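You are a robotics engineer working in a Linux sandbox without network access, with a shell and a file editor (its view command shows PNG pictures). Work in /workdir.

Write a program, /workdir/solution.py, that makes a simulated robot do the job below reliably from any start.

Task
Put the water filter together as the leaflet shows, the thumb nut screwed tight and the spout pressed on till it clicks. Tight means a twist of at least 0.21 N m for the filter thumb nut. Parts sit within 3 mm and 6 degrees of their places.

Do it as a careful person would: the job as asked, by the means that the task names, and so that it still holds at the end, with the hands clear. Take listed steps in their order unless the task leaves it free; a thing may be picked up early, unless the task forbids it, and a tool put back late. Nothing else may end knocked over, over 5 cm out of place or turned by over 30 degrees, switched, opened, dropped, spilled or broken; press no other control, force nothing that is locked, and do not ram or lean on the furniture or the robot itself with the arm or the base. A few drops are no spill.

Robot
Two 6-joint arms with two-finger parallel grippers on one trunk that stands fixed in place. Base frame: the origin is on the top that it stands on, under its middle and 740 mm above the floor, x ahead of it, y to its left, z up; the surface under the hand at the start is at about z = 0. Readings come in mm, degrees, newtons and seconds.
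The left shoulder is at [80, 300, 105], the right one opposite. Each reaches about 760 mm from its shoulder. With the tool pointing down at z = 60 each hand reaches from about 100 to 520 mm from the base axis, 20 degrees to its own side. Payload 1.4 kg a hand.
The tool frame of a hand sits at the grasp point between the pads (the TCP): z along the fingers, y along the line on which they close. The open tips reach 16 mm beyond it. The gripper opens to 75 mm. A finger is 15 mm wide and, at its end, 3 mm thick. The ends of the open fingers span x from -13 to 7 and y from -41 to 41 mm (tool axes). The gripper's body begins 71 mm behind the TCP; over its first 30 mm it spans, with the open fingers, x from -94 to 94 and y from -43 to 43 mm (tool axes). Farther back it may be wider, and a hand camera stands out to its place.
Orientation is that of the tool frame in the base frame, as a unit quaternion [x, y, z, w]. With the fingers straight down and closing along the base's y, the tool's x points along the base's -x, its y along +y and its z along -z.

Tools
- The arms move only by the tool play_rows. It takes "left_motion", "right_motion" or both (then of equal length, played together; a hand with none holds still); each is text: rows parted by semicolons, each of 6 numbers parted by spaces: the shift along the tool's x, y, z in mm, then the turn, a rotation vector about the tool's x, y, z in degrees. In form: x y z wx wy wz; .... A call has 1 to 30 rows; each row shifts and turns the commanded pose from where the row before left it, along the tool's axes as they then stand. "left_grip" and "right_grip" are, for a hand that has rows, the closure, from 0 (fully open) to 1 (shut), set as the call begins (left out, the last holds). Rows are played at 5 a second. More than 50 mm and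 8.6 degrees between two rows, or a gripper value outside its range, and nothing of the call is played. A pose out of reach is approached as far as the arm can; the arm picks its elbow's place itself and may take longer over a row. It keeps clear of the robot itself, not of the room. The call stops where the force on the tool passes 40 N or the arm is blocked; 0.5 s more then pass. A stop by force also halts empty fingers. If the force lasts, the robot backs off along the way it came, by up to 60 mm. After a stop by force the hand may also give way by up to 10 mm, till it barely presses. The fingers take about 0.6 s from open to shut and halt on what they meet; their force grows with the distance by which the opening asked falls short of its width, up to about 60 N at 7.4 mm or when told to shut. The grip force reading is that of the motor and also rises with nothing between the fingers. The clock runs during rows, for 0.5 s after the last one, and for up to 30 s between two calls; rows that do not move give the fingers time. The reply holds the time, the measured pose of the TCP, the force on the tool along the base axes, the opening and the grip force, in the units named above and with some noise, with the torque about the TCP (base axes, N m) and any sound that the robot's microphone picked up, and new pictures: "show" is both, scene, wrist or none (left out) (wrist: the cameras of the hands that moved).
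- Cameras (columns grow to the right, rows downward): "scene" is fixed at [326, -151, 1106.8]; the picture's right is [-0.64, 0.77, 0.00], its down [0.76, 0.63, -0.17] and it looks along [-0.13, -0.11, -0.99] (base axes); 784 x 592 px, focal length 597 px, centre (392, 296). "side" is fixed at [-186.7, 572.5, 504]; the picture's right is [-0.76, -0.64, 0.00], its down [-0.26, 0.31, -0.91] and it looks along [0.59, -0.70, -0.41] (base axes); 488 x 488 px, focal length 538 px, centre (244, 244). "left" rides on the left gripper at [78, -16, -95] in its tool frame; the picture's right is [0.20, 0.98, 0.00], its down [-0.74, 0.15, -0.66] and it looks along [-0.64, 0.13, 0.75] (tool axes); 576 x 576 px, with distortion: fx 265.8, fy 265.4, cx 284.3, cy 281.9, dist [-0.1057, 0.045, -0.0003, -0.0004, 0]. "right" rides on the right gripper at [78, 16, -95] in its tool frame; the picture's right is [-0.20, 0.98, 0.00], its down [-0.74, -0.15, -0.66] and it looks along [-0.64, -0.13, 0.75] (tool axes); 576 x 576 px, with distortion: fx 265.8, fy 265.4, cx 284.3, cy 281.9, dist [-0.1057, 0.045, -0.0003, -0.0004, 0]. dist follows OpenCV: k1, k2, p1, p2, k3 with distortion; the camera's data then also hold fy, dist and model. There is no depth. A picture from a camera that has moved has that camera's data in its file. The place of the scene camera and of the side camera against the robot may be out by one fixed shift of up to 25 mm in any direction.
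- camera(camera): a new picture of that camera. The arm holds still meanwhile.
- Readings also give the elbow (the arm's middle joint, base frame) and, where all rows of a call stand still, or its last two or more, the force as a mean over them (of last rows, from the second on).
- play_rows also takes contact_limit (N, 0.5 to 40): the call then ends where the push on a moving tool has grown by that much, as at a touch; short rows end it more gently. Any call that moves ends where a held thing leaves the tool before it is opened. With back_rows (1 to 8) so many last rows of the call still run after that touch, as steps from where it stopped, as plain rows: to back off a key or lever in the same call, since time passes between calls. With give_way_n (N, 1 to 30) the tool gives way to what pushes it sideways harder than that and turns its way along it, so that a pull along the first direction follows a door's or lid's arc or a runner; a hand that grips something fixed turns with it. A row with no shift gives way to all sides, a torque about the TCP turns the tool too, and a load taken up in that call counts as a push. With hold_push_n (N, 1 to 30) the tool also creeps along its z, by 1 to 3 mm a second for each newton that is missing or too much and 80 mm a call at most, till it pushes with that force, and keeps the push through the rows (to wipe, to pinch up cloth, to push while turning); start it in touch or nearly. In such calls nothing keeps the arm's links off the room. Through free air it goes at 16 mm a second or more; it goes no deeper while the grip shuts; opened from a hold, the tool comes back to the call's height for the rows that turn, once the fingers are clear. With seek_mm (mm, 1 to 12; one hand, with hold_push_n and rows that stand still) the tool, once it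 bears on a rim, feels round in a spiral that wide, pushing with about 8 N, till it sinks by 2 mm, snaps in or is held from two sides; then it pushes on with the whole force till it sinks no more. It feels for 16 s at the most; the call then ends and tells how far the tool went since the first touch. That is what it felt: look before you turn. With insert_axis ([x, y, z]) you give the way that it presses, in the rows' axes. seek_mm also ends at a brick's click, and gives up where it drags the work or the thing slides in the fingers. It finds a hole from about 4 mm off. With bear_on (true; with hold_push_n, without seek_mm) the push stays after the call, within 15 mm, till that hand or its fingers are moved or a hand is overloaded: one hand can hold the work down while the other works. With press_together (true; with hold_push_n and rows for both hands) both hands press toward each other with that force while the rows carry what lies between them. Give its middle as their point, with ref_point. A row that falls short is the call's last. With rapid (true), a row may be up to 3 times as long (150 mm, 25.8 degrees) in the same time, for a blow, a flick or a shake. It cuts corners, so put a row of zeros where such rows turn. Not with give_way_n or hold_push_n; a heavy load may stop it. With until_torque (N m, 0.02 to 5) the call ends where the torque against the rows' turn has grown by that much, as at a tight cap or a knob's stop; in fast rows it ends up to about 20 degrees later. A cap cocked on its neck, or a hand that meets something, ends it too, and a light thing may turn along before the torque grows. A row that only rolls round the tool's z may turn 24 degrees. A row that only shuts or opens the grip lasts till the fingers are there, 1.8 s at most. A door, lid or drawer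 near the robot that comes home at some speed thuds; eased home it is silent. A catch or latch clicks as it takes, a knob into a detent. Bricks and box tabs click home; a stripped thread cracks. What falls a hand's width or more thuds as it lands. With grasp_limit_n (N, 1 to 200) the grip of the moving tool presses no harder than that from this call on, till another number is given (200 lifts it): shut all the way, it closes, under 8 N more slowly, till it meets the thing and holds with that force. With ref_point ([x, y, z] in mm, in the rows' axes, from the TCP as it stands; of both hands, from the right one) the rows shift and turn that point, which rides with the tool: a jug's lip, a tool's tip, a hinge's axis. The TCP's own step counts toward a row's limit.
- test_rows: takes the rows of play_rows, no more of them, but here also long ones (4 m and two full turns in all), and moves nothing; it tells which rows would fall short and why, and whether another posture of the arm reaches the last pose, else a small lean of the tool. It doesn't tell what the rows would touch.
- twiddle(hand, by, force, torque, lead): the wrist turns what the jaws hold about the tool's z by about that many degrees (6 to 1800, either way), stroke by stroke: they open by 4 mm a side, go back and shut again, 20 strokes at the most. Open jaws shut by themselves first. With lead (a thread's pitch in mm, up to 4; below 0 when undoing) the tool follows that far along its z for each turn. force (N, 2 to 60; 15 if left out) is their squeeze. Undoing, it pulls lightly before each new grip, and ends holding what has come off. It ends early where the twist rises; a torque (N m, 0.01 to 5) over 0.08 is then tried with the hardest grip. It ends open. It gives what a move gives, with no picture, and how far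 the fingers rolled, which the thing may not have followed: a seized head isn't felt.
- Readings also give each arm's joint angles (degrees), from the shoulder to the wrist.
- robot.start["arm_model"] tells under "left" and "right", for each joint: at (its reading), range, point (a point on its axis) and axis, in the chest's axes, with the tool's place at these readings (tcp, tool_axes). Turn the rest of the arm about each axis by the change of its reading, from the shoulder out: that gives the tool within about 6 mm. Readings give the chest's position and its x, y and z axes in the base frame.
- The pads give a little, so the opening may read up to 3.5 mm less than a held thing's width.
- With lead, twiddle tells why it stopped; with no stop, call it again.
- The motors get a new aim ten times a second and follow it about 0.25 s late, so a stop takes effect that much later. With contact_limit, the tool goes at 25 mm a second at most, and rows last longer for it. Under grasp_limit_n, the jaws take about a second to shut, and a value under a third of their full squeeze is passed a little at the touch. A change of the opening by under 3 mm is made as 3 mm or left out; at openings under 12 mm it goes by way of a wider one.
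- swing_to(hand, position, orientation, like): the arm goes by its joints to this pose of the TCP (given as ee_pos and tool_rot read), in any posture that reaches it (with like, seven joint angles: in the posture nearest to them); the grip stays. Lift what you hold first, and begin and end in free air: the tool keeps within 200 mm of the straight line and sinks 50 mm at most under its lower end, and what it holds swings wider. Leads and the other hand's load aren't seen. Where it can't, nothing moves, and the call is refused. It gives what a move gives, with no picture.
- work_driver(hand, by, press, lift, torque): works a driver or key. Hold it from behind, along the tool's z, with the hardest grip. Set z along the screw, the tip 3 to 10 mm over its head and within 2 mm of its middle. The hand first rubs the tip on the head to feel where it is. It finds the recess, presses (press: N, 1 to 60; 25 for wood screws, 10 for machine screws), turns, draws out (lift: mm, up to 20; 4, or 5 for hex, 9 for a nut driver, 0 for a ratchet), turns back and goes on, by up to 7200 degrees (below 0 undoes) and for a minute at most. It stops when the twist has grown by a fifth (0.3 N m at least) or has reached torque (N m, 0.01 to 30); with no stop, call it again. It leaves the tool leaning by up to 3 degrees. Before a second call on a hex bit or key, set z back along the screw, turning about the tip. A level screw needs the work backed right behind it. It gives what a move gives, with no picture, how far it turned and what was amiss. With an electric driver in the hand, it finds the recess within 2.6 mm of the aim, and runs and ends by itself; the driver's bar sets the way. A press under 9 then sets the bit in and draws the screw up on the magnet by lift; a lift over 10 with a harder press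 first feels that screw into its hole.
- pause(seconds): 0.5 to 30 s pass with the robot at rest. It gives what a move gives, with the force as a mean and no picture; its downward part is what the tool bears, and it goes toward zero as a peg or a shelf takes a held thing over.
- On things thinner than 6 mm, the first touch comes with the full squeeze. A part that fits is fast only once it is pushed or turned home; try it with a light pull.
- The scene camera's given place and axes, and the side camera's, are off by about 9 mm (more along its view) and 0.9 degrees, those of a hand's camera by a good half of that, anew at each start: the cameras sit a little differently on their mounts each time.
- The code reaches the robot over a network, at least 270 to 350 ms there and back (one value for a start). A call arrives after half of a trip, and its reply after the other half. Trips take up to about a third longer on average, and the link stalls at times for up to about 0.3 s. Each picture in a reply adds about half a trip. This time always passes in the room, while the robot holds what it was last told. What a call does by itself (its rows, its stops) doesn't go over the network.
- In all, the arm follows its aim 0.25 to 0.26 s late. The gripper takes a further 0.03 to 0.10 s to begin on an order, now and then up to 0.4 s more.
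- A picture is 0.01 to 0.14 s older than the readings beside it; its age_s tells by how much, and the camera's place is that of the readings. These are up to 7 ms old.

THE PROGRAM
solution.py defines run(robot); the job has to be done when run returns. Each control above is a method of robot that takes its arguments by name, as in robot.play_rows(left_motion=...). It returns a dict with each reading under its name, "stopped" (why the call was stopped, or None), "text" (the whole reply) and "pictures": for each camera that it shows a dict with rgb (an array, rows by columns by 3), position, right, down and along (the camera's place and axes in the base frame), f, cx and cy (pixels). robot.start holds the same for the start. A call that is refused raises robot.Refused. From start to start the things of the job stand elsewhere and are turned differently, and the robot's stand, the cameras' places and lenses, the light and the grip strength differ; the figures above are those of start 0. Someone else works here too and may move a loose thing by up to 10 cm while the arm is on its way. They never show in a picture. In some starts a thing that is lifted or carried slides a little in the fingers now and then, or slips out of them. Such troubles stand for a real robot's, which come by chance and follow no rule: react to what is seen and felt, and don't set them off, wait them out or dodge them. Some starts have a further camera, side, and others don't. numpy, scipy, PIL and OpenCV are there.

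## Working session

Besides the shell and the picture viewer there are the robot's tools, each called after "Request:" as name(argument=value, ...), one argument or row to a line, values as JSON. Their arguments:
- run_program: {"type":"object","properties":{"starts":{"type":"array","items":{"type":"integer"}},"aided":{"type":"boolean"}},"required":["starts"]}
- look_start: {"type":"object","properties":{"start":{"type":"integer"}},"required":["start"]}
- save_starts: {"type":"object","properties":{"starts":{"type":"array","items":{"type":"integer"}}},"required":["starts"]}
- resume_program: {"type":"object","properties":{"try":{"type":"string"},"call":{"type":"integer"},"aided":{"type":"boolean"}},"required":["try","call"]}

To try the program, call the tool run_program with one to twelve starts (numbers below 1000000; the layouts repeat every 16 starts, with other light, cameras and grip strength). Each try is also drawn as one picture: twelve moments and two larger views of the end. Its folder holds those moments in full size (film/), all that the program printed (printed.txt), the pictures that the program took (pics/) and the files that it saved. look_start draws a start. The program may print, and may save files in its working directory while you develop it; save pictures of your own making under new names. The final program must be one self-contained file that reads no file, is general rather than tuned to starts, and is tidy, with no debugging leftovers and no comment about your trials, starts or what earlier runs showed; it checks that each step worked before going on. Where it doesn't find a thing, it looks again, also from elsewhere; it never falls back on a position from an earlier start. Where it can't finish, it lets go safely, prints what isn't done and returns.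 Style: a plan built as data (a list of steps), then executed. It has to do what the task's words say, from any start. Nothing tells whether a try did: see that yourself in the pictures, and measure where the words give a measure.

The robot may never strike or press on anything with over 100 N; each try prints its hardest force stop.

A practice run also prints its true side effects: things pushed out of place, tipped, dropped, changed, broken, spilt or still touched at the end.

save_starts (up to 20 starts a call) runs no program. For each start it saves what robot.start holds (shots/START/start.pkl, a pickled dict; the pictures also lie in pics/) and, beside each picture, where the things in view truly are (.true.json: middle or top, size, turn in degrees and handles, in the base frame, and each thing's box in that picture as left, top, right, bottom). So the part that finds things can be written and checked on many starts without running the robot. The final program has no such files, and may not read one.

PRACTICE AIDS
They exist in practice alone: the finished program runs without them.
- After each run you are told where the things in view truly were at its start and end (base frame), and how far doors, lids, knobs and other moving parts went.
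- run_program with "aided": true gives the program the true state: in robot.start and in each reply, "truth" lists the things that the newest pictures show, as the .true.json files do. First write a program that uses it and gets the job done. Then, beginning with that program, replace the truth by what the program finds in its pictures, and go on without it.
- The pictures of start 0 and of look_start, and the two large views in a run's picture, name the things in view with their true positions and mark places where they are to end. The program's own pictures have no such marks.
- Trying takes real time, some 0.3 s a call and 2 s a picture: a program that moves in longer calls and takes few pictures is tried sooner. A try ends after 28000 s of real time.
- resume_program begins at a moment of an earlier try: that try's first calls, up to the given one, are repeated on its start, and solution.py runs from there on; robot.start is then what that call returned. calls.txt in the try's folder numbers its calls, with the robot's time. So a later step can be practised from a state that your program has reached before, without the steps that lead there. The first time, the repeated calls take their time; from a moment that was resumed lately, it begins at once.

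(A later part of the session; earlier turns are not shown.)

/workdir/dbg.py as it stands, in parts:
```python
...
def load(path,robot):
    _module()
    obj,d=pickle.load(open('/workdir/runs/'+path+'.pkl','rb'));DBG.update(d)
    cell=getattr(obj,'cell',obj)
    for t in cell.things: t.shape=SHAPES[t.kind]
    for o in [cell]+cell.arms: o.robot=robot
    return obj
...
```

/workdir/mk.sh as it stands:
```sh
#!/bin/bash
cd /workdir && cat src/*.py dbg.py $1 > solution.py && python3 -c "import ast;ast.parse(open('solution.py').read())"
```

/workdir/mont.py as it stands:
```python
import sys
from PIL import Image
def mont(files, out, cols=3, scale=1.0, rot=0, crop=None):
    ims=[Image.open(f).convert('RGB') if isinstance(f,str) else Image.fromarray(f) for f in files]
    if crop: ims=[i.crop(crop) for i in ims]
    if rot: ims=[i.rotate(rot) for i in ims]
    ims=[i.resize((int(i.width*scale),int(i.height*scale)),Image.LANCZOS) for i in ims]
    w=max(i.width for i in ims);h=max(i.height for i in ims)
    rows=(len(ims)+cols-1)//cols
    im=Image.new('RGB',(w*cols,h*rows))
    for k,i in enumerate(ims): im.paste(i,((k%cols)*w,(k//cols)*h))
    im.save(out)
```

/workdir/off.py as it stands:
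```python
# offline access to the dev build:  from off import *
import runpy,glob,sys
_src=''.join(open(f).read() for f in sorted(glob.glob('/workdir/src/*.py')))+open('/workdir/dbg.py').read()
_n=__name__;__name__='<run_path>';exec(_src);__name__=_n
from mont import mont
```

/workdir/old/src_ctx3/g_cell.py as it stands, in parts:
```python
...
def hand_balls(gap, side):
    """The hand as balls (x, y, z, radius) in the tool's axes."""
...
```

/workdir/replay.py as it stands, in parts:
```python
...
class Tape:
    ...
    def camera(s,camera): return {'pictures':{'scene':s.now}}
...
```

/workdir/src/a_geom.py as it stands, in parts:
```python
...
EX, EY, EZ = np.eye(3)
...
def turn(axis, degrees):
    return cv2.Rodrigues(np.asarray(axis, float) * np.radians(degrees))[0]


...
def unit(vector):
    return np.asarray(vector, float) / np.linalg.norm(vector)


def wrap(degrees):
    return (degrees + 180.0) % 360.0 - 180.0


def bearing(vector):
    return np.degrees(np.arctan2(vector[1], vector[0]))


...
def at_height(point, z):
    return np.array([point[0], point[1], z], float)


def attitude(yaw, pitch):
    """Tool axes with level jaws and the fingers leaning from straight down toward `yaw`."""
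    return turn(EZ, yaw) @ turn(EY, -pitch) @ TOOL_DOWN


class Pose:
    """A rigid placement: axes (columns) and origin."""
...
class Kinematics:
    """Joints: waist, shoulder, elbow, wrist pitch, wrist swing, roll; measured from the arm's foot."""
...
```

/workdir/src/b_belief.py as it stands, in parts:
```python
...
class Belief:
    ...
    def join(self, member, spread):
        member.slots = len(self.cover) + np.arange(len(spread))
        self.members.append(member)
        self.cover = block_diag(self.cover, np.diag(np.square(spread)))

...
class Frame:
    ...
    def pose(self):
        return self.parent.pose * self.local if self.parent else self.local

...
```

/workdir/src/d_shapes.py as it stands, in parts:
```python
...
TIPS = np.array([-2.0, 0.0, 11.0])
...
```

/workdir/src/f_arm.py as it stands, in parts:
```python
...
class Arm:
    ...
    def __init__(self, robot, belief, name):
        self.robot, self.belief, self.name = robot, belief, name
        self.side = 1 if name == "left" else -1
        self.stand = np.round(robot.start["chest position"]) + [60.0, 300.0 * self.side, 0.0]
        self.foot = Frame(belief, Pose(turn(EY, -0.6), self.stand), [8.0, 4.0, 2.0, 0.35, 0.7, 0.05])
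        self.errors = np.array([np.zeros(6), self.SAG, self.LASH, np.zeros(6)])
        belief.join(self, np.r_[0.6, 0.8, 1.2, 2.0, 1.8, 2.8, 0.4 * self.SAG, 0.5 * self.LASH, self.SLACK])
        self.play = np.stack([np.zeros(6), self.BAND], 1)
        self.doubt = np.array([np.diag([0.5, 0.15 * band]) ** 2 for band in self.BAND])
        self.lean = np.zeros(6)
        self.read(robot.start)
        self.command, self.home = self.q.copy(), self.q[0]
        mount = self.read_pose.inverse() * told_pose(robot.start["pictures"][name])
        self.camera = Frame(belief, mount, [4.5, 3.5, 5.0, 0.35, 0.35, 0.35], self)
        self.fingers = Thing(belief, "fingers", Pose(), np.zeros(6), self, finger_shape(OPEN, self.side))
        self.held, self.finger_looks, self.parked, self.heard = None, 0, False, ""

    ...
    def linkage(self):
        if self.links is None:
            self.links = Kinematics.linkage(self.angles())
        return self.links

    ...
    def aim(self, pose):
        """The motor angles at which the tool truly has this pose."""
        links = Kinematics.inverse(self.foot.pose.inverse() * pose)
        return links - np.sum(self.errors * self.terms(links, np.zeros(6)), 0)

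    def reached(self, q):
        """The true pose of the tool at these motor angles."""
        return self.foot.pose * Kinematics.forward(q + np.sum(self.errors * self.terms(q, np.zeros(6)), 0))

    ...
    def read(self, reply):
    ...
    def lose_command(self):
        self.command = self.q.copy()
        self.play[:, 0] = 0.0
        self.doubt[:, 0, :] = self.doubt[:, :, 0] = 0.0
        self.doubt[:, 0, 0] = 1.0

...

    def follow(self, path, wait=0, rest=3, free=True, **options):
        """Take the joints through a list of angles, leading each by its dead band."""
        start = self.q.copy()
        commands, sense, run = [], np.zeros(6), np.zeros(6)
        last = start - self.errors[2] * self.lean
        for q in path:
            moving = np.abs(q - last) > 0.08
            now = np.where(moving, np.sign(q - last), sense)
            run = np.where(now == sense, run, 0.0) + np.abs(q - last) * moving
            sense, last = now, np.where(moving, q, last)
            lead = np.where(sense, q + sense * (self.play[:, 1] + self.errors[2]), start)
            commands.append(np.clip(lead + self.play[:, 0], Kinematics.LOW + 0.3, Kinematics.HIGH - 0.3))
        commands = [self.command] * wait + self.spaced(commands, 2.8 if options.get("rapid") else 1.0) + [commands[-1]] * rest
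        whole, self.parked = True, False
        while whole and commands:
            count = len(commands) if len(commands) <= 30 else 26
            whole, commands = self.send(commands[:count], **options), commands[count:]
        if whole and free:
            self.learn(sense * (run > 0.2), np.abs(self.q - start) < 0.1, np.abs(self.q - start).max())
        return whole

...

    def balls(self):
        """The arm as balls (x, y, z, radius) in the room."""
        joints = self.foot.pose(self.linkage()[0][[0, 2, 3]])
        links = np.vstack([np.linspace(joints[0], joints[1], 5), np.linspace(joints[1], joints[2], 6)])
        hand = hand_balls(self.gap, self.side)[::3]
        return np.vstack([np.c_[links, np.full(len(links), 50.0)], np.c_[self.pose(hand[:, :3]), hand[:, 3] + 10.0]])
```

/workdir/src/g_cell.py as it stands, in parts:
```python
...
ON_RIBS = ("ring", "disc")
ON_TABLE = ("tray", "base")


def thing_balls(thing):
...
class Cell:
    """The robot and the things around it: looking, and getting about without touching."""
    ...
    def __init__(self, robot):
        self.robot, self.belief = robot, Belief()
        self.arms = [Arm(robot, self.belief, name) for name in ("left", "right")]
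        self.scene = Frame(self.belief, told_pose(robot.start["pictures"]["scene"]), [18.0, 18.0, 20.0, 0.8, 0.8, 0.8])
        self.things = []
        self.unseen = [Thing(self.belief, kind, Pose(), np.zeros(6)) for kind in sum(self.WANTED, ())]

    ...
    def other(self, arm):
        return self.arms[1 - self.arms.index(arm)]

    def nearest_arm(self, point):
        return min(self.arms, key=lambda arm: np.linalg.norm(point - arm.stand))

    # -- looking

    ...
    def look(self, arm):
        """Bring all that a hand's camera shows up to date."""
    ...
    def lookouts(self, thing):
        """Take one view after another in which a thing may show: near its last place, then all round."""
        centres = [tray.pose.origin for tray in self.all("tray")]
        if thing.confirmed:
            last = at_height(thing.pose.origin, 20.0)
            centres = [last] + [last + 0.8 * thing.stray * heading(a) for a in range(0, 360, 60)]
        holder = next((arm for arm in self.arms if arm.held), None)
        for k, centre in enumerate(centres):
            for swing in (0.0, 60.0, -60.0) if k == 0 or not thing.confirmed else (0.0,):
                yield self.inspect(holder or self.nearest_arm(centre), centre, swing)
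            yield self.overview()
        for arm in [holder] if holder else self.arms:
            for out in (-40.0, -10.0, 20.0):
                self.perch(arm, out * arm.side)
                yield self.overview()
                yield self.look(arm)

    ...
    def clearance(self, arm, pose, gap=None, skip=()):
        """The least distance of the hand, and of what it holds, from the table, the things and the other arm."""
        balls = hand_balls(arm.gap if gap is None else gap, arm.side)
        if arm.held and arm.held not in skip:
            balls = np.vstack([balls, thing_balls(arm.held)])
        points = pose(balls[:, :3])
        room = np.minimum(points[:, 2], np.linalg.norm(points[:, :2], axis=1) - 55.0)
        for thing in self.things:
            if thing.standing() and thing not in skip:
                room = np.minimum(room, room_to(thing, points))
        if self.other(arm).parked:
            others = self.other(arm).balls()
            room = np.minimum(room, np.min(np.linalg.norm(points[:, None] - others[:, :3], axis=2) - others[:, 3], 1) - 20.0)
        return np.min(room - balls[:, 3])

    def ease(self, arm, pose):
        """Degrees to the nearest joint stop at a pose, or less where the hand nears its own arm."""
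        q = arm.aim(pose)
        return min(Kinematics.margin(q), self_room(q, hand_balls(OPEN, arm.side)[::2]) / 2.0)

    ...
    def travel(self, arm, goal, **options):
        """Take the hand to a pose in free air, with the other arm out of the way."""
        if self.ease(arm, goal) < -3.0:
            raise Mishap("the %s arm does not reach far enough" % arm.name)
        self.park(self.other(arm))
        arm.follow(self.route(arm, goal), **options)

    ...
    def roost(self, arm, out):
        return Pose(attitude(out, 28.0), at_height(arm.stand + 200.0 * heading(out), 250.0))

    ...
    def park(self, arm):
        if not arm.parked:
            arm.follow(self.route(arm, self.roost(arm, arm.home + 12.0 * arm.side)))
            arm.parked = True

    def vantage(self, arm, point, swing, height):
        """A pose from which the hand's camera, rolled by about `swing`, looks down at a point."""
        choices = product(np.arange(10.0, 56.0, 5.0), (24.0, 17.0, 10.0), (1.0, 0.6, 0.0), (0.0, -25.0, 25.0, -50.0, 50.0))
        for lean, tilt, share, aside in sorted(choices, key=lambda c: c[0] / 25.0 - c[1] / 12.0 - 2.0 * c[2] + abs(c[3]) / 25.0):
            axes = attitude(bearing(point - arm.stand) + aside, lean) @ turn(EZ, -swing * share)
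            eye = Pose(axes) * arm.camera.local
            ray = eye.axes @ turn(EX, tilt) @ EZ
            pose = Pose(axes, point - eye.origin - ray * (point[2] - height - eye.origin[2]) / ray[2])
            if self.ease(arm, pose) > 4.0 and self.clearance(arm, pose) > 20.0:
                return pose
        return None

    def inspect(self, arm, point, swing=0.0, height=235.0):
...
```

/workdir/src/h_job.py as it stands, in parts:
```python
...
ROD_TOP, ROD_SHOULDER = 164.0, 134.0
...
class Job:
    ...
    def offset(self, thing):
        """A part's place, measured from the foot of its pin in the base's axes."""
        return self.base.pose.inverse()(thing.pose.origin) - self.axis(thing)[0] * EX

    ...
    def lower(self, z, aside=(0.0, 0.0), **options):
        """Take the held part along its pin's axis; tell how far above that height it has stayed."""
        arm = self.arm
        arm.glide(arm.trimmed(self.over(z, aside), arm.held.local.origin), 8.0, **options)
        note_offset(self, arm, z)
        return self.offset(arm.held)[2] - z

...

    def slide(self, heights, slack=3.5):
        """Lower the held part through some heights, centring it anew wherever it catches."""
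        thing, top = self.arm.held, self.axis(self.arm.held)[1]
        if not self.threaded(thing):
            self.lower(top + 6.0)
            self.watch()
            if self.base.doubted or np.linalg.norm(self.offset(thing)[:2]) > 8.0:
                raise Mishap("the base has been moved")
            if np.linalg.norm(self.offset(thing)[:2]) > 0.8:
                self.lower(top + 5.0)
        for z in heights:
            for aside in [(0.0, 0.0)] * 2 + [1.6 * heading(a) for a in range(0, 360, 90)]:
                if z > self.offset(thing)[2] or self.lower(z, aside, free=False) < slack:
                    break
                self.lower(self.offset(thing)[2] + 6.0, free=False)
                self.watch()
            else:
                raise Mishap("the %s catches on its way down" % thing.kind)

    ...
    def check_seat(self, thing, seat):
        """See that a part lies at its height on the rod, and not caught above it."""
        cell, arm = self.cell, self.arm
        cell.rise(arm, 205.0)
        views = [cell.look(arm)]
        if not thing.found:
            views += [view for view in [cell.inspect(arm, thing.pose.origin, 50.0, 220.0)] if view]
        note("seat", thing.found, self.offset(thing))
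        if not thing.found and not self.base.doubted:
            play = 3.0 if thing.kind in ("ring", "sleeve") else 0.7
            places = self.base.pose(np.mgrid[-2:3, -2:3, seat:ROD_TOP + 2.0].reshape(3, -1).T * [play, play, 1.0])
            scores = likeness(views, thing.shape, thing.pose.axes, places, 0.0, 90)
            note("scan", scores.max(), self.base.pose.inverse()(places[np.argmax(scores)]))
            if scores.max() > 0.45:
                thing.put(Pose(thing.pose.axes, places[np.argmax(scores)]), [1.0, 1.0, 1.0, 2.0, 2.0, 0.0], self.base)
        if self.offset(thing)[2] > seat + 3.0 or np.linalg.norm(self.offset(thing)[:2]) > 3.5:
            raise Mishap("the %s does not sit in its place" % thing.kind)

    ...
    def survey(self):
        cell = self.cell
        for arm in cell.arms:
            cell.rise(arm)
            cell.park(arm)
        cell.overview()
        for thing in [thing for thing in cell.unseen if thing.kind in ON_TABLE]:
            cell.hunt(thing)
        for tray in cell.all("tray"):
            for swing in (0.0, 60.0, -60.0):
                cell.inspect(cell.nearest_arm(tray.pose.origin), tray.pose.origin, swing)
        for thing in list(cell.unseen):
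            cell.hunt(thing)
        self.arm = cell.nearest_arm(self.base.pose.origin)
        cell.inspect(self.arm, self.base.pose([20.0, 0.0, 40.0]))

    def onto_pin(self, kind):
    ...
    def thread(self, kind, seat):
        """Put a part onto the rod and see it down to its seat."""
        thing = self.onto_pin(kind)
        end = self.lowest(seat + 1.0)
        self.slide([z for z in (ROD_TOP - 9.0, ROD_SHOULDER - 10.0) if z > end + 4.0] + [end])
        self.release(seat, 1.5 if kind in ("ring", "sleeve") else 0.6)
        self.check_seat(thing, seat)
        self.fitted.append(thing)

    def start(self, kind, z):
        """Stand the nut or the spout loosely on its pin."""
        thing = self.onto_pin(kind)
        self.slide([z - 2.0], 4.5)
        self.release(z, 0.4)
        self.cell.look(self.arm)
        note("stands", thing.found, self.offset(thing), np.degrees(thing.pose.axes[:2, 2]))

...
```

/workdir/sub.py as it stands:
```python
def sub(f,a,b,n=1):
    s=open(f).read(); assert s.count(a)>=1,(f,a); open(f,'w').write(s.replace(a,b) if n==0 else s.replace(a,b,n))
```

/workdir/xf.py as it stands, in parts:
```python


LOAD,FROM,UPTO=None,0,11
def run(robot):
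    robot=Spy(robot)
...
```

```bash
cd /workdir && cat > t6.py <<'EOF'
from off import *
job=load('023_start3/fail',None);cell=job.cell
L,R=cell.arms
print('homes',L.home,R.home,'q',L.q,R.q,L.pose.origin,R.pose.origin)
a,b=L.balls(),R.balls()
d=np.linalg.norm(a[:,None,:3]-b[:,:3],axis=2)-a[:,None,3]-b[:,3]
i,j=np.unravel_index(d.argmin(),d.shape);print(d.min(),i,j,a[i],b[j])
f=open('runs/023_start3/joints.pkl','rb')
try:
    while True:
        n,c,ok,cmd,q,F,T=pickle.load(f)
        if 36<=c<=58 or 88<=c<=96: print(n[0],c,np.round(q,1),np.round(cmd-q,2),F)
except EOFError: pass
import json,glob
seen={}
for s in range(16):
    st=pickle.load(open('shots/%d/start.pkl'%s,'rb'))
    print(s,st['left_joint angles'][0],st['right_joint angles'][0],end=' | ')
    names={}
    for p in glob.glob('shots/%d/pics/*.true.json'%s):
        d=json.load(open(p));d=d if isinstance(d,list) else d.get('things',d)
        for t in d:
            if not any(k in t['name'] for k in('filter','cartr','disc','ring','tray','shirt')): names[t['name']]=(np.round(t.get('centre',t.get('top',[0]))).astype(int).tolist(),t.get('size'))
    print(names)
EOF
python3 t6.py 2>&1 | cut -c1-330
```

```text
homes -0.6666702971204996 0.5415804264049889 q [-70.4  46.4  46.   52.8   1.   -1.5] [-10.9 -22.6  93.3  82.6   1.6  -5.8] [ 247.7 -232.4  112. ] [ 255.3 -339.7  253. ]
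28.87284299794907 22 16 [ 270.6 -249.1  220.7   23. ] [ 266.9 -309.9  240.    12. ]
l 36 [-28.9  -5.2  98.8  63.5  -2.2  78.7] [-0.4 -1.6  1.3 -1.5  0.7  0.8] [ 4.4 -1.   3. ]
l 37 [-28.8  -5.2 100.9  61.1  -1.6  74.8] [-0.1 -0.6  1.1 -1.1  0.7 -0.9] [ 2.5 -2.1  1.5]
l 38 [-28.8  -5.2 100.9  61.1  -1.6  74.8] [-0.1 -0.6  1.1 -1.1  0.7 -0.9] [ 1.6 -0.6  2.1]
l 39 [-28.6  -5.3 100.9  61.3  -1.8  73.2] [-0.2 -0.5  0.2 -0.5  0.2 -0.7] [ 0.5 -1.3 -0.5]
l 40 [-28.7  -7.9 107.6  55.   -1.8  75.4] [ 0.1 -1.1  1.1 -1.2 -0.1  1. ] [ 3.4 -1.7  2.2]
l 41 [-28.7  -8.1 115.2  47.4  -1.8  75.4] [-0.   0.5  0.8 -1.   0.1 -0. ] [ 0.2 -0.8  2.3]
l 42 [-28.9  -3.4 129.7  28.3  -1.7  73.6] [ 0.2  1.   1.3 -1.4 -0.1 -0.8] [-1.2  0.1  2. ]
l 43 [-28.8  -4.9 129.8  29.   -1.7  74.4] [-0.  -1.2  0.   0.7  0.   1.3] [ 1.6 -1.4 -1.7]
l 44 [-28.8  -4.9 129.8  29.   -1.7  74.4] [-0.  -1.2  0.   0.7  0.   1.3] [ 1.9 -0.5 -2.1]
l 45 [-28.8  -3.7 129.7  28.2  -1.7  77. ] [-0.   1.2  0.2 -1.1  0.   1.1] [-0.3 -0.4  0.9]
l 46 [-28.7  -5.1 129.7  29.1  -1.8  77.6] [-0.1 -1.4  0.1  0.8  0.1  1.5] [ 0.7 -1.6 -1.6]
l 47 [-28.7  -5.1 129.7  29.1  -1.8  77.6] [-0.1 -1.4  0.1  0.8  0.1  1.5] [ 1.8 -1.1 -1.4]
l 48 [-28.8  -3.5 129.7  28.5  -1.9  75.6] [ 0.1  1.1  0.1 -1.2  0.1 -0.8] [-2.3 -1.1  1. ]
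l 49 [-28.8  -4.8 129.8  28.9  -1.8  78.9] [ 0.  -1.2  0.   0.9 -0.1  0.8] [ 1.3 -1.4 -2.1]
l 50 [-28.8  -4.8 129.8  28.9  -1.8  78.9] [ 0.  -1.2  0.   0.9 -0.1  0.8] [ 2.3 -0.9 -1.3]
l 51 [-28.9  -3.2 129.7  27.4  -1.7  74.4] [ 0.1  1.1  0.2 -1.2 -0.1 -0.8] [-1.9 -0.2  0.7]
l 52 [-28.8  -4.8 129.7  29.1  -1.7  78.2] [-0.  -1.3  0.1  0.6  0.   0.9] [ 2.2 -0.5 -1.7]
l 53 [-28.8  -4.8 129.7  29.1  -1.7  78.2] [-0.  -1.3  0.1  0.6  0.   0.9] [ 1.6 -1.3 -1.2]
l 54 [-28.8  -2.8 129.7  27.8  -1.6  76.8] [-0.   0.7  0.1 -1.2  1.  -0.7] [-2.1 -1.   0.6]
l 55 [-28.8  -4.5 129.7  28.6  -1.6  77.3] [-0.  -1.2  0.1  0.9  0.   1.1] [ 1.2 -2.6 -1.8]
l 56 [-28.8  -4.5 129.7  28.6  -1.6  77.3] [-0.  -1.2  0.1  0.9  0.   1.1] [ 1.2 -1.3 -1.9]
l 57 [-28.8  -3.1 129.6  28.7  -1.2  77.2] [ 0.   0.7  0.2 -0.5  0.7  0.1] [-2.   2.   0.3]
l 58 [-28.8  -3.1 129.7  28.7  -0.9  77.1] [ 0.1  0.8  0.2 -0.4  0.4  0.2] [-1.1  0.2  0. ]
r 88 [51.7 33.8 40.5 77.3  3.4 -0.9] [ 0.2  0.9 -0.7  1.   0.9  0.8] [-4.1 -5.7 -4.8]
r 89 [51.7 33.8 40.5 77.3  3.4 -0.9] [ 0.2  0.9 -0.7  1.   0.9  0.8] [-4.  -5.1 -6.4]
r 90 [51.5 33.7 45.4 74.7  1.1 -4.6] [ 0.   1.   0.7 -1.5 -1.2 -0.7] [-0.5 -2.   0.6]
r 91 [51.5 33.7 45.4 74.7  1.1 -4.6] [ 0.   1.   0.7 -1.5 -1.2 -0.7] [-0.9 -1.2  0.8]
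r 92 [51.4 33.6 45.3 74.8  1.2 -3.2] [-0.1 -0.2 -0.  -0.3 -0.2  1. ] [-2.  -1.4 -1.7]
r 93 [51.4 33.7 49.4 72.1  1.1 -3.2] [-0.1 -0.3  0.  -1.1 -0.   0.1] [2.2 3.6 2.7]
r 94 [51.4 28.2 66.  58.7  1.2 -3.2] [-0.1 -2.3  1.5 -2.3 -0.3  0.2] [5.1 5.1 2.8]
r 95 [51.5 28.1 78.4 46.9  1.  -3.7] [-0.2  1.1  0.5 -1.4  0.1 -0.7] [1.9 2.1 1.9]
r 96 [51.5 28.2 78.2 47.1  1.  -3.9] [-0.2  0.9  0.7 -1.6  0.1 -0.5] [-0.9 -1.5  1.3]
0 0.7 -62.4 | {'small washing tub': ([315, -780, 45], [190.0, 300.0, 90.0])}
1 0.6 -62.5 | {'small washing tub': ([315, -730, 45], [190.0, 300.0, 90.0])}
2 0.6 -62.4 | {'small washing tub': ([305, -745, 45], [190.0, 300.0, 90.0])}
3 0.7 0.5 | {}
4 0.6 0.5 | {}
5 0.7 -62.5 | {'small washing tub': ([265, -730, 45], [190.0, 300.0, 90.0])}
6 0.6 -59.0 | {'small washing tub': ([315, -780, 45], [190.0, 300.0, 90.0])}
7 0.7 0.6 | {'small washing tub': ([315, -480, 45], [190.0, 300.0, 90.0])}
8 0.5 -62.4 | {'small washing tub': ([315, -780, 45], [190.0, 300.0, 90.0])}
9 0.7 -59.0 | {'small washing tub': ([265, -730, 45], [190.0, 300.0, 90.0])}
10 0.6 -58.9 | {'small washing tub': ([265, -730, 45], [190.0, 300.0, 90.0])}
11 0.7 0.7 | {'small washing tub': ([315, -680, 45], [190.0, 300.0, 90.0])}
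12 0.6 -62.5 | {'small washing tub': ([257, -736, 45], [190.0, 300.0, 90.0])}
13 0.6 0.6 | {'small washing tub': ([315, -680, 45], [190.0, 300.0, 90.0])}
14 0.6 -59.0 | {'small washing tub': ([265, -730, 45], [190.0, 300.0, 90.0])}
15 0.6 0.6 | {'small washing tub': ([315, -480, 45], [190.0, 300.0, 90.0])}
```

```bash
cd /workdir && cat mont.py | head -20; ls runs/023_start3 | head -20; python3 -c "
from mont import mont
import glob
f=sorted(glob.glob('runs/023_start3/o00[0-3]*.jpg'))+sorted(glob.glob('runs/023_start0/o00[0-7]*.jpg'))
print(f)
import cv2,numpy as np
ims=[cv2.resize(cv2.imread(p),(480,480),interpolation=cv2.INTER_AREA) for p in f]
cv2.imwrite('v/a.png',np.vstack([np.hstack(ims[i:i+4]) for i in (0,4,8)]))
"; cut -c1-170 runs/023_start0/printed.txt | head -30
```

```text
import sys
from PIL import Image
def mont(files, out, cols=3, scale=1.0, rot=0, crop=None):
    ims=[Image.open(f).convert('RGB') if isinstance(f,str) else Image.fromarray(f) for f in files]
    if crop: ims=[i.crop(crop) for i in ims]
    if rot: ims=[i.rotate(rot) for i in ims]
    ims=[i.resize((int(i.width*scale),int(i.height*scale)),Image.LANCZOS) for i in ims]
    w=max(i.width for i in ims);h=max(i.height for i in ims)
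    rows=(len(ims)+cols-1)//cols
    im=Image.new('RGB',(w*cols,h*rows))
    for k,i in enumerate(ims): im.paste(i,((k%cols)*w,(k//cols)*h))
    im.save(out)
calls.txt
fail.pkl
film
film.png
joints.pkl
o000_l.jpg
o001_l.jpg
o002_l.jpg
o003_l.jpg
o004_l.jpg
o005_l.jpg
o006_l.jpg
o007_l.jpg
o008_l.jpg
o009_l.jpg
o010_l.jpg
o011_l.jpg
o012_l.jpg
o013_l.jpg
o014_l.jpg
['runs/023_start3/o000_l.jpg', 'runs/023_start3/o001_l.jpg', 'runs/023_start3/o002_l.jpg', 'runs/023_start3/o003_l.jpg', 'runs/023_start0/o000_l.jpg', 'runs/023_start0/o001_l.jpg', 'runs/023_start0/o002_l.jpg', 'runs/023_start0/o003_r.jpg', 'runs/023_start0/o004_r.jpg', 'runs/023_start0/o005_r.jpg', 'runs/023_start0/o006_r.jpg', 'runs/023_start0/o007_r.jpg']
== step 0 find the parts call 0 t 0 cpu 0
   spotted tray 0.89 [311.5  65.4  -0. ] 91
   spotted base 0.84 [ 356.  -215.6   -0. ] -58
   spotted tray 0.83 [ 347.1 -534.    -0. ] 90
   spotted lid 0.97 [315.7  73.1   6. ] 0
   spotted ring 0.93 [238.6 127.7  13. ] 0
   spotted mineral cartridge 0.91 [ 400.1 -476.4    6. ] 0
   spotted resin cartridge 0.86 [ 400.  -614.7    6. ] 0
   spotted nut 0.75 [242.6  16.1   6. ] 0
   spotted disc 0.68 [ 278.9 -476.1   13. ] -0
   spotted carbon cartridge 0.68 [ 399.5 -546.2    6. ] -0
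   spotted disc 0.62 [ 278.1 -545.3   13. ] 0
   spotted disc 0.61 [ 278.5 -614.1   13. ] 0
   spotted sleeve 0.61 [387.4 126.6   6. ] 0
   look 0 c7 l jump [ 9.6 -8.4  8.  -3.1 -1.8 -1.1] tr9 li10 ri10 nu10
   spotted spout 0.60 [385.9  11.1   6. ] -180
   look 1 c9 l jump [ 0.2  0.7  0.8  0.2 -0.1 -0.2] tr8 li10 ri10 nu9 sl8
   look 2 c12 l jump [ 0.4  1.4  0.1  0.1 -0.4 -0.2] tr8 li10 ri10 nu10 sl8 sp9
   look 3 c15 r jump [ 6.2 -8.8  6.7 -1.9 -1.6 -0.7] tr7 mi10 re8 di9 ca9 di9 di8
   look 4 c17 r jump [0.2 0.2 0.7 0.3 0.  0. ] ba8 tr7 mi9 re9 di7 ca10 di8 di9
   look 5 c20 r jump [-0.4  0.4 -0.3  0.1 -0.1 -0.1] tr6 mi8 re9 di8 ca9 di9 di8
   look 6 c22 r jump [1.9 0.9 0.2 0.2 0.  0.2] ba7 tr10 mi10 di9
   est-true tra[6.5 2.5 0.1] bas[ 9.  -2.  -0.2] tra[ 7.9 -3.1  0.1] lid[ 8.1  4.1 -0.1] rin[8.5 3.4 0.2] min[ 8.3 -2.2  0.1] res[ 8.8 -2.8 -0.2] nut[ 8.4  2.9 -0. ] dis[
saved p0 at call 22
== step 1 fit the seal ring call 22 t 76 cpu 10
   choose ring right [-16.3 -16.3   5.5   5.    8.    7.5   7.    6.5]
   look 7 c25 r jump [-0.5  4.4  2.3  0.4 -0.2  0.1] tr10 li10 ri8 nu8
   look 8 c27 r jump [ 0.1 -0.8  0.2 -0.  -0.  -0. ] li9 ri6 nu8
   at [-1.5  0.7 -1.  -1.5  0.8  3.2]
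   gap 4.8
```

View /workdir/v/a.png

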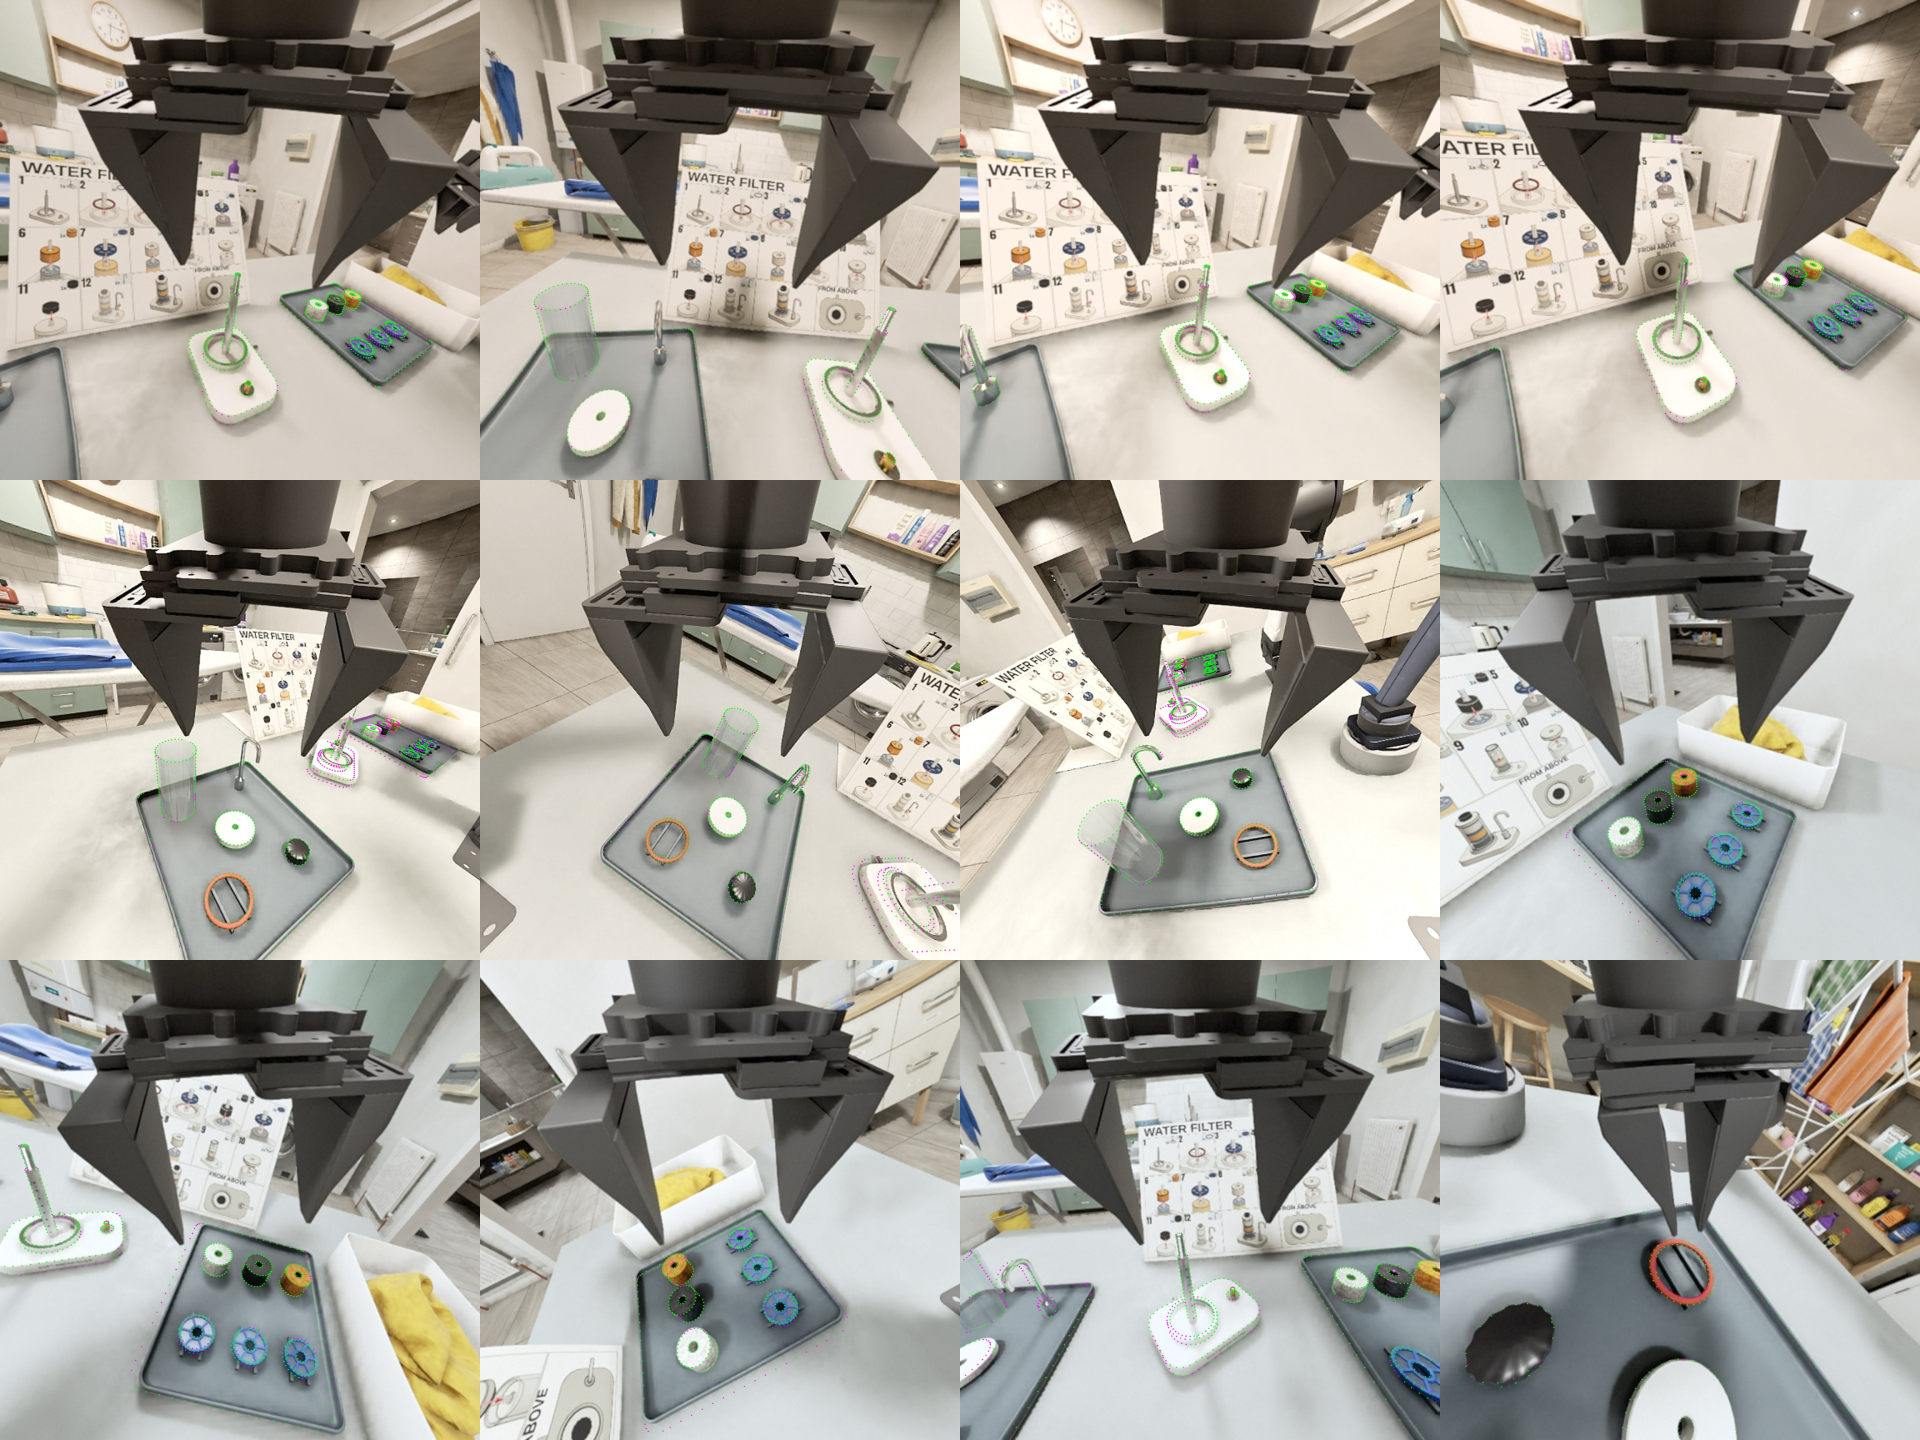

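```bash
cd /workdir && cat > e1.py <<'EOF'
from sub import sub
g='src/g_cell.py';f='src/f_arm.py';h='src/h_job.py'
sub(g,'''        choices = product(np.arange(10.0, 56.0, 5.0), (24.0, 17.0, 10.0), (1.0, 0.6, 0.0), (0.0, -25.0, 25.0, -50.0, 50.0))
        for lean, tilt, share, aside in sorted(choices, key=lambda c: c[0] / 25.0 - c[1] / 12.0 - 2.0 * c[2] + abs(c[3]) / 25.0):
            axes = attitude(bearing(point - arm.stand) + aside, lean) @ turn(EZ, -swing * share)
            eye = Pose(axes) * arm.camera.local
            ray = eye.axes @ turn(EX, tilt) @ EZ
            pose = Pose(axes, point - eye.origin - ray * (point[2] - height - eye.origin[2]) / ray[2])
            if self.ease(arm, pose) > 4.0 and self.clearance(arm, pose) > 20.0:
                return pose
        return None
''','''        choices, outward = [], bearing(point - arm.stand)
        for lean, tilt, roll, aside in product(np.arange(10.0, 52.0, 8.0), (26.0, 16.0), np.arange(-100.0, 101.0, 20.0), np.arange(-60.0, 61.0, 20.0)):
            axes = attitude(outward + aside, lean) @ turn(EZ, roll)
            eye = Pose(axes) * arm.camera.local
            ray = eye.axes @ turn(EX, tilt) @ EZ
            pose = Pose(axes, point - eye.origin - ray * (point[2] - height - eye.origin[2]) / ray[2])
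            twisted = abs(wrap(bearing(pose.origin - arm.stand) - outward - aside))
            choices.append((6.0 * ray[2] - tilt / 15.0 + abs(wrap(bearing(ray) - outward - swing)) / 25.0 + twisted / 40.0, pose))
        return next((pose for _, pose in sorted(choices, key=lambda choice: choice[0])
                     if self.ease(arm, pose) > 4.0 and self.clearance(arm, pose) > 20.0), None)
''')
sub(g,'"""A pose from which the hand\'s camera, rolled by about `swing`, looks down at a point."""','"""A pose from which the hand\'s camera looks down at a point, about `swing` off the way out from its arm."""')
sub(g,'''        if self.other(arm).parked:
            others = self.other(arm).balls()
            room = np.minimum(room, np.min(np.linalg.norm(points[:, None] - others[:, :3], axis=2) - others[:, 3], 1) - 20.0)
        return''','''        others = self.resting[self.other(arm).name]
        room = np.minimum(room, np.min(np.linalg.norm(points[:, None] - others[:, :3], axis=2) - others[:, 3], 1) - 45.0)
        return''')
sub(g,'''self.roost(arm, arm.home + 12.0 * arm.side)''','''self.roost(arm, PARKING[arm.name])''')
sub(g,'''        self.things = []
''','''        self.resting = {arm.name: arm.balls(self.roost(arm, PARKING[arm.name])) for arm in self.arms}
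        self.things = []
''')
sub(g,'''ON_TABLE = ("tray", "base")
''','''ON_TABLE = ("tray", "base")
PARKING = {"left": 26.0, "right": -70.0}
''')
sub(f,'''    def balls(self):
        """The arm as balls (x, y, z, radius) in the room."""
        joints = self.foot.pose(self.linkage()[0][[0, 2, 3]])
''','''    def balls(self, pose):
        """The arm with its tool at a pose, as balls (x, y, z, radius) in the room."""
        joints = self.foot.pose(Kinematics.linkage(self.aim(pose))[0][[0, 2, 3]])
''')
sub(f,'np.c_[self.pose(hand[:, :3]), hand[:, 3] + 10.0]','np.c_[pose(hand[:, :3]), hand[:, 3] + 10.0]')
sub(f,'self.command, self.home = self.q.copy(), self.q[0]','self.command = self.q.copy()')
sub(f,'''    def follow(self, path, wait=0, rest=3, free=True, **options):
        """Take the joints through a list of angles, leading each by its dead band."""
''','''    def follow(self, path, wait=0, rest=3, free=np.inf, **options):
        """Take the joints through a list of angles, leading each by its dead band.

        The bands are learnt from moves that end within `free` mm, and so have met nothing.
        """
''')
sub(f,'''        if whole and free:
''','''        if whole and np.linalg.norm(self.reached(path[-1])(TIPS) - self.pose(TIPS)) < free:
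''')
import re
s=open(h).read()
s=s.replace("self.lower(z, aside, free=False) < slack","self.lower(z, aside, free=slack + 1.0) < slack").replace("self.lower(self.offset(thing)[2] + 6.0, free=False)","self.lower(self.offset(thing)[2] + 6.0)")
s=s.replace("free=False","free=0.0")
open(h,'w').write(s)
sub(h,'''    def slide(self, heights, slack=3.5):
        """Lower the held part through some heights, centring it anew wherever it catches."""''','''    def slide(self, heights):
        """Lower the held part through some (height, slack) pairs, centring it anew wherever it catches."""''')
sub(h,'''        for z in heights:
''','''        for z, slack in heights:
''')
sub(h,'''        self.slide([z for z in (ROD_TOP - 9.0, ROD_SHOULDER - 10.0) if z > end + 4.0] + [end])
''','''        self.slide([(z, 6.0) for z in (ROD_TOP - 10.0, ROD_SHOULDER - 10.0) if z > end + 4.0] + [(end, 4.0 if kind in ("sleeve", "lid") else 6.0)])
''')
sub(h,"self.slide([z - 2.0], 4.5)","self.slide([(z - 2.0, 4.5)])")
EOF
python3 e1.py && cat > t7.py <<'EOF'
from off import *
import json
class R:
    pass
for s in range(16):
    r=R();r.start=pickle.load(open('shots/%d/start.pkl'%s,'rb'));cell=Cell(r)
    T={}
    for p in glob.glob('shots/%d/pics/*.true.json'%s):
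        d=json.load(open(p));d=d if isinstance(d,list) else d.get('things',d)
        for t in d: T[t['name']]=t
    out=[]
    for name,sw,hh in [('housing tray',(0,60,-60),235),('cartridge tray',(0,60,-60),235),('filter base',(0,),235)]:
        if name not in T: out.append('?');continue
        p=at_height(T[name]['centre'],40 if 'base' in name else 0);arm=cell.nearest_arm(p)
        for w in sw:
            t0=time.time();po=cell.vantage(arm,p,w,hh)
            if po is None: out.append('None');continue
            eye=po*arm.camera.local;ray=p-eye.origin
            b=po(hand_balls(75,arm.side)[:,:3])
            out.append('%s%+4.0f/%2.0f/%3.0f x%3.0f y%4.0f'%(arm.name[0],wrap(bearing(ray)-bearing(p-arm.stand)),np.degrees(np.arccos(-unit(ray)[2])),np.linalg.norm(ray),b[:,0].max(),b[:,1].max() if arm.side>0 else b[:,1].min()))
    print(s,' | '.join(out),'%.1f'%(time.time()-t0))
EOF
python3 t7.py
```

```text
0 l -13/32/358 x279 y 237 | l +49/18/353 x300 y 214 | l -40/24/354 x285 y 216 | r  +4/33/359 x330 y-537 | r +40/24/355 x326 y-540 | r -49/18/353 x335 y-550 | r  +3/41/325 x297 y-309 0.0
1 l  -3/41/379 x254 y 286 | l +49/18/353 x305 y 261 | l -31/30/370 x259 y 305 | r +14/32/358 x315 y-486 | r +41/24/354 x317 y-508 | r -49/19/353 x322 y-507 | r  +3/41/326 x287 y-292 0.0
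2 l  -3/41/378 x240 y 277 | l +49/18/353 x290 y 234 | l -31/30/370 x240 y 277 | r +13/32/358 x316 y-485 | r +40/24/354 x317 y-507 | r -49/18/353 x321 y-508 | r -57/28/332 x259 y-298 0.1
3 None | None | None | r -37/28/377 x268 y-324 | r -37/28/377 x268 y-324 | r -57/28/377 x276 y-274 | l  -4/33/311 x336 y 203 0.0
4 None | None | None | r  +3/41/379 x247 y-491 | r +41/24/355 x283 y-526 | r -50/19/353 x298 y-541 | None 0.3
5 l +57/28/377 x215 y 234 | l +57/28/377 x215 y 234 | l +57/28/377 x215 y 234 | r -12/39/377 x236 y-458 | r +31/30/369 x236 y-462 | r -35/24/366 x246 y-468 | r -57/28/332 x263 y-305 0.1
6 l  -3/41/379 x238 y 272 | l +50/18/353 x289 y 227 | l -40/24/355 x273 y 231 | r  +4/33/358 x329 y-538 | r +40/24/354 x327 y-541 | r -49/19/353 x334 y-549 | r  +3/41/325 x296 y-308 0.0
7 None | None | None | r -37/28/378 x267 y-324 | r -37/28/378 x267 y-324 | r -57/28/378 x276 y-274 | l  -3/41/326 x244 y 266 0.0
8 l  -4/33/359 x309 y 221 | l +50/19/353 x317 y 217 | l -40/24/354 x298 y 223 | r  +4/33/359 x329 y-538 | r +40/24/355 x326 y-541 | r -49/19/353 x335 y-549 | r +13/32/311 x350 y-314 0.0
9 None | None | None | r -12/40/377 x237 y-458 | r +31/30/369 x236 y-462 | r -36/25/366 x246 y-468 | r -57/28/332 x264 y-289 0.1
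10 l +36/25/366 x235 y 272 | l +36/25/366 x235 y 272 | l +36/25/366 x235 y 272 | r -12/40/378 x236 y-458 | r +31/30/370 x236 y-462 | r -36/24/367 x247 y-468 | None 0.3
11 None | None | None | r  +3/41/379 x258 y-423 | r +31/30/370 x261 y-457 | r -50/19/353 x307 y-471 | r  +4/33/312 x378 y-276 0.0
12 l +57/28/378 x199 y 214 | l +57/28/378 x199 y 214 | l +57/28/378 x199 y 214 | r -12/40/377 x236 y-457 | r +31/30/369 x235 y-462 | r -36/25/366 x247 y-468 | r  +3/41/326 x278 y-290 0.0
13 l +57/28/377 x223 y 235 | l +57/28/377 x223 y 235 | l +57/28/377 x223 y 235 | r  +3/41/379 x259 y-424 | r +31/30/369 x262 y-457 | r -36/25/366 x275 y-446 | r  +3/41/326 x273 y-299 0.0
14 None | None | None | r -12/40/377 x236 y-458 | r +31/30/369 x236 y-462 | r -36/25/366 x246 y-468 | r -57/28/332 x238 y-271 0.1
15 None | None | None | r -37/28/378 x267 y-324 | r -37/28/378 x267 y-324 | r -57/28/378 x275 y-274 | l  -4/33/311 x364 y 190 0.0
```

```bash
cd /workdir && cat > e1.py <<'EOF'
from sub import sub
g='src/g_cell.py';f='src/f_arm.py';h='src/h_job.py'
s=open(g).read()
s=s[:s.index('    def vantage(')]+'''    def vantage(self, arm, point, swing):
        """A pose from which the hand's camera looks down at a point, about `swing` off the way out from its arm."""
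        choices, outward = [], bearing(point - arm.stand)
        for lean, roll, aside in product(np.arange(6.0, 52.0, 8.0), np.arange(-110.0, 111.0, 20.0), np.arange(-80.0, 81.0, 20.0)):
            axes = attitude(outward + aside, lean) @ turn(EZ, roll)
            eye = Pose(axes) * arm.camera.local
            for tilt, height in product((28.0, 18.0), (230.0, 185.0)):
                ray = eye.axes @ turn(EX, tilt) @ EZ
                pose = Pose(axes, point - eye.origin - ray * (point[2] - height - eye.origin[2]) / ray[2])
                twisted = abs(wrap(bearing(pose.origin - arm.stand) - outward - aside))
                choices.append((6.0 * ray[2] - tilt / 15.0 - height / 60.0 + abs(wrap(bearing(ray) - outward - swing)) / 20.0 + twisted / 40.0, pose))
        return next((pose for _, pose in sorted(choices, key=lambda choice: choice[0])
                     if self.ease(arm, pose) > 4.0 and self.clearance(arm, pose) > 20.0), None)

    def inspect(self, point, swing=0.0, arm=None):
        """Look down at a point, with a hand that is busy or else with the one that suits best."""
        for arm in [arm] if arm else sorted(self.arms, key=lambda arm: abs(np.linalg.norm(point - arm.stand) - 400.0)):
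            pose = self.vantage(arm, point, swing)
            if pose:
                self.travel(arm, pose)
                return self.look(arm)
        return None
'''
open(g,'w').write(s)
sub(g,'self.inspect(holder or self.nearest_arm(centre), centre, swing)','self.inspect(centre, swing, holder)')
sub(g,'''
    def nearest_arm(self, point):
        return min(self.arms, key=lambda arm: np.linalg.norm(point - arm.stand))
''','')
sub(h,'cell.inspect(arm, thing.pose.origin, 50.0, 220.0)','cell.inspect(thing.pose.origin, 50.0, arm)')
sub(h,'cell.inspect(cell.nearest_arm(tray.pose.origin), tray.pose.origin, swing)','cell.inspect(tray.pose.origin, swing)')
sub(h,'''        self.arm = cell.nearest_arm(self.base.pose.origin)
        cell.inspect(self.arm, self.base.pose([20.0, 0.0, 40.0]))
''','''        cell.inspect(self.base.pose([20.0, 0.0, 40.0]))
''')
sub('t7.py',"p=at_height(T[name]['centre'],40 if 'base' in name else 0);arm=cell.nearest_arm(p)","p=at_height(T[name]['centre'],40 if 'base' in name else 0)")
sub('t7.py',"t0=time.time();po=cell.vantage(arm,p,w,hh)","""t0=time.time()
            for arm in sorted(cell.arms, key=lambda arm: abs(np.linalg.norm(p - arm.stand) - 400.0)):
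                po=cell.vantage(arm,p,w)
                if po: break""")
EOF
python3 e1.py && python3 t7.py
```

```text
0 r  -1/35/352 x303 y-106 | r +47/18/294 x324 y -23 | r -58/13/295 x348 y -80 | r  -1/35/352 x323 y-537 | r +47/18/341 x348 y-554 | r -58/13/341 x346 y-568 | r  -1/35/303 x339 y-306 0.1
1 l  +1/35/352 x296 y 246 | l +59/15/289 x388 y 234 | l -56/15/289 x328 y 213 | r  -1/35/352 x314 y-494 | r +57/15/288 x397 y-523 | r -58/13/295 x337 y-536 | r  -1/35/303 x327 y-276 0.1
2 r  -1/35/352 x298 y -89 | r +47/18/294 x320 y  -3 | r -58/13/295 x343 y -57 | r  -1/35/352 x315 y-494 | r +56/15/288 x397 y-522 | r -58/13/295 x337 y-538 | r  -1/35/303 x289 y-314 0.1
3 l  +1/19/287 x366 y 442 | l +59/15/288 x316 y 471 | l -58/21/293 x289 y 454 | r  -1/35/352 x293 y-311 | r +56/15/288 x354 y-318 | r -58/13/295 x322 y-351 | l  +1/35/303 x335 y 195 0.1
4 r  -1/35/353 x241 y-115 | r +48/18/341 x273 y -36 | r -58/13/341 x278 y -70 | r  -1/35/353 x280 y-530 | r +56/15/288 x356 y-556 | r -58/13/295 x303 y-568 | r  -1/19/245 x374 y-305 0.1
5 r  -1/35/352 x288 y -50 | r +47/18/294 x312 y  40 | r -57/13/295 x334 y -10 | r  -1/35/352 x271 y-488 | r +56/15/288 x351 y-515 | r -59/15/288 x299 y-572 | r  -1/35/303 x290 y-323 0.1
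6 r  -0/35/352 x295 y -98 | r +48/17/293 x317 y -11 | r -57/13/295 x339 y -66 | r  -0/35/352 x322 y-537 | r +48/17/340 x349 y-556 | r -57/13/341 x346 y-567 | r  -0/35/303 x338 y-305 0.1
7 l  +1/19/287 x385 y 439 | l +58/13/295 x296 y 455 | l -56/15/288 x362 y 435 | r  -1/35/353 x293 y-310 | r +56/15/288 x354 y-318 | r -58/13/295 x322 y-351 | r  -1/35/304 x291 y -60 0.1
8 l  +1/35/352 x306 y 214 | l +58/13/295 x343 y 219 | l -56/15/288 x330 y 158 | r  -1/35/353 x322 y-537 | r +47/18/341 x348 y-556 | r -58/13/342 x347 y-567 | r  -1/35/304 x347 y-301 0.1
9 r  -1/35/352 x256 y -93 | r +48/18/293 x281 y  -2 | r -58/13/295 x302 y -50 | r  -1/35/352 x271 y-488 | r +56/15/288 x351 y-515 | r -58/13/295 x294 y-529 | r  -1/35/303 x297 y-300 0.1
10 r  -1/35/353 x280 y -86 | r +48/18/294 x303 y   3 | r -58/13/295 x325 y -48 | r  -1/35/353 x271 y-487 | r +56/15/289 x351 y-515 | r -58/13/295 x294 y-529 | r  -1/19/245 x365 y-251 0.1
11 l  +1/19/287 x353 y 223 | l +58/13/296 x288 y 304 | l -56/15/289 x295 y 255 | r  -1/35/353 x305 y-452 | r +56/15/288 x390 y-483 | r -58/13/295 x328 y-498 | r  -1/35/304 x374 y-282 0.1
12 r  -1/35/352 x265 y -90 | r +48/18/293 x290 y   1 | r -58/13/295 x311 y -47 | r  -1/35/352 x271 y-487 | r +57/15/288 x351 y-515 | r -58/13/295 x295 y-529 | r  -1/35/303 x316 y-266 0.1
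13 r  +7/35/352 x282 y -53 | r +48/18/294 x321 y  46 | r -58/13/295 x342 y  -4 | r  -1/35/352 x305 y-452 | r +56/15/288 x390 y-483 | r -58/13/295 x328 y-498 | r  -1/35/304 x314 y-289 0.1
14 r  -1/35/352 x243 y -95 | r +48/18/294 x267 y  -2 | r -58/13/295 x290 y -48 | r  -1/35/352 x271 y-488 | r +56/15/288 x352 y-515 | r -58/13/295 x294 y-529 | r  -1/35/303 x284 y-271 0.1
15 l  +1/27/289 x301 y 400 | l +50/17/293 x257 y 438 | l -38/21/292 x279 y 403 | r  -1/35/352 x294 y-311 | r +57/15/288 x354 y-318 | r -58/13/295 x322 y-352 | l  +1/35/303 x363 y 182 0.1
```

```bash
cd /workdir && sed -i 's/^LOAD,FROM,UPTO=.*/LOAD,FROM,UPTO=None,0,16/' xf.py && cat >> xf.py <<'EOF'
    print('\n'*45)
EOF
./mk.sh xf.py
```

```text
(no output)
```

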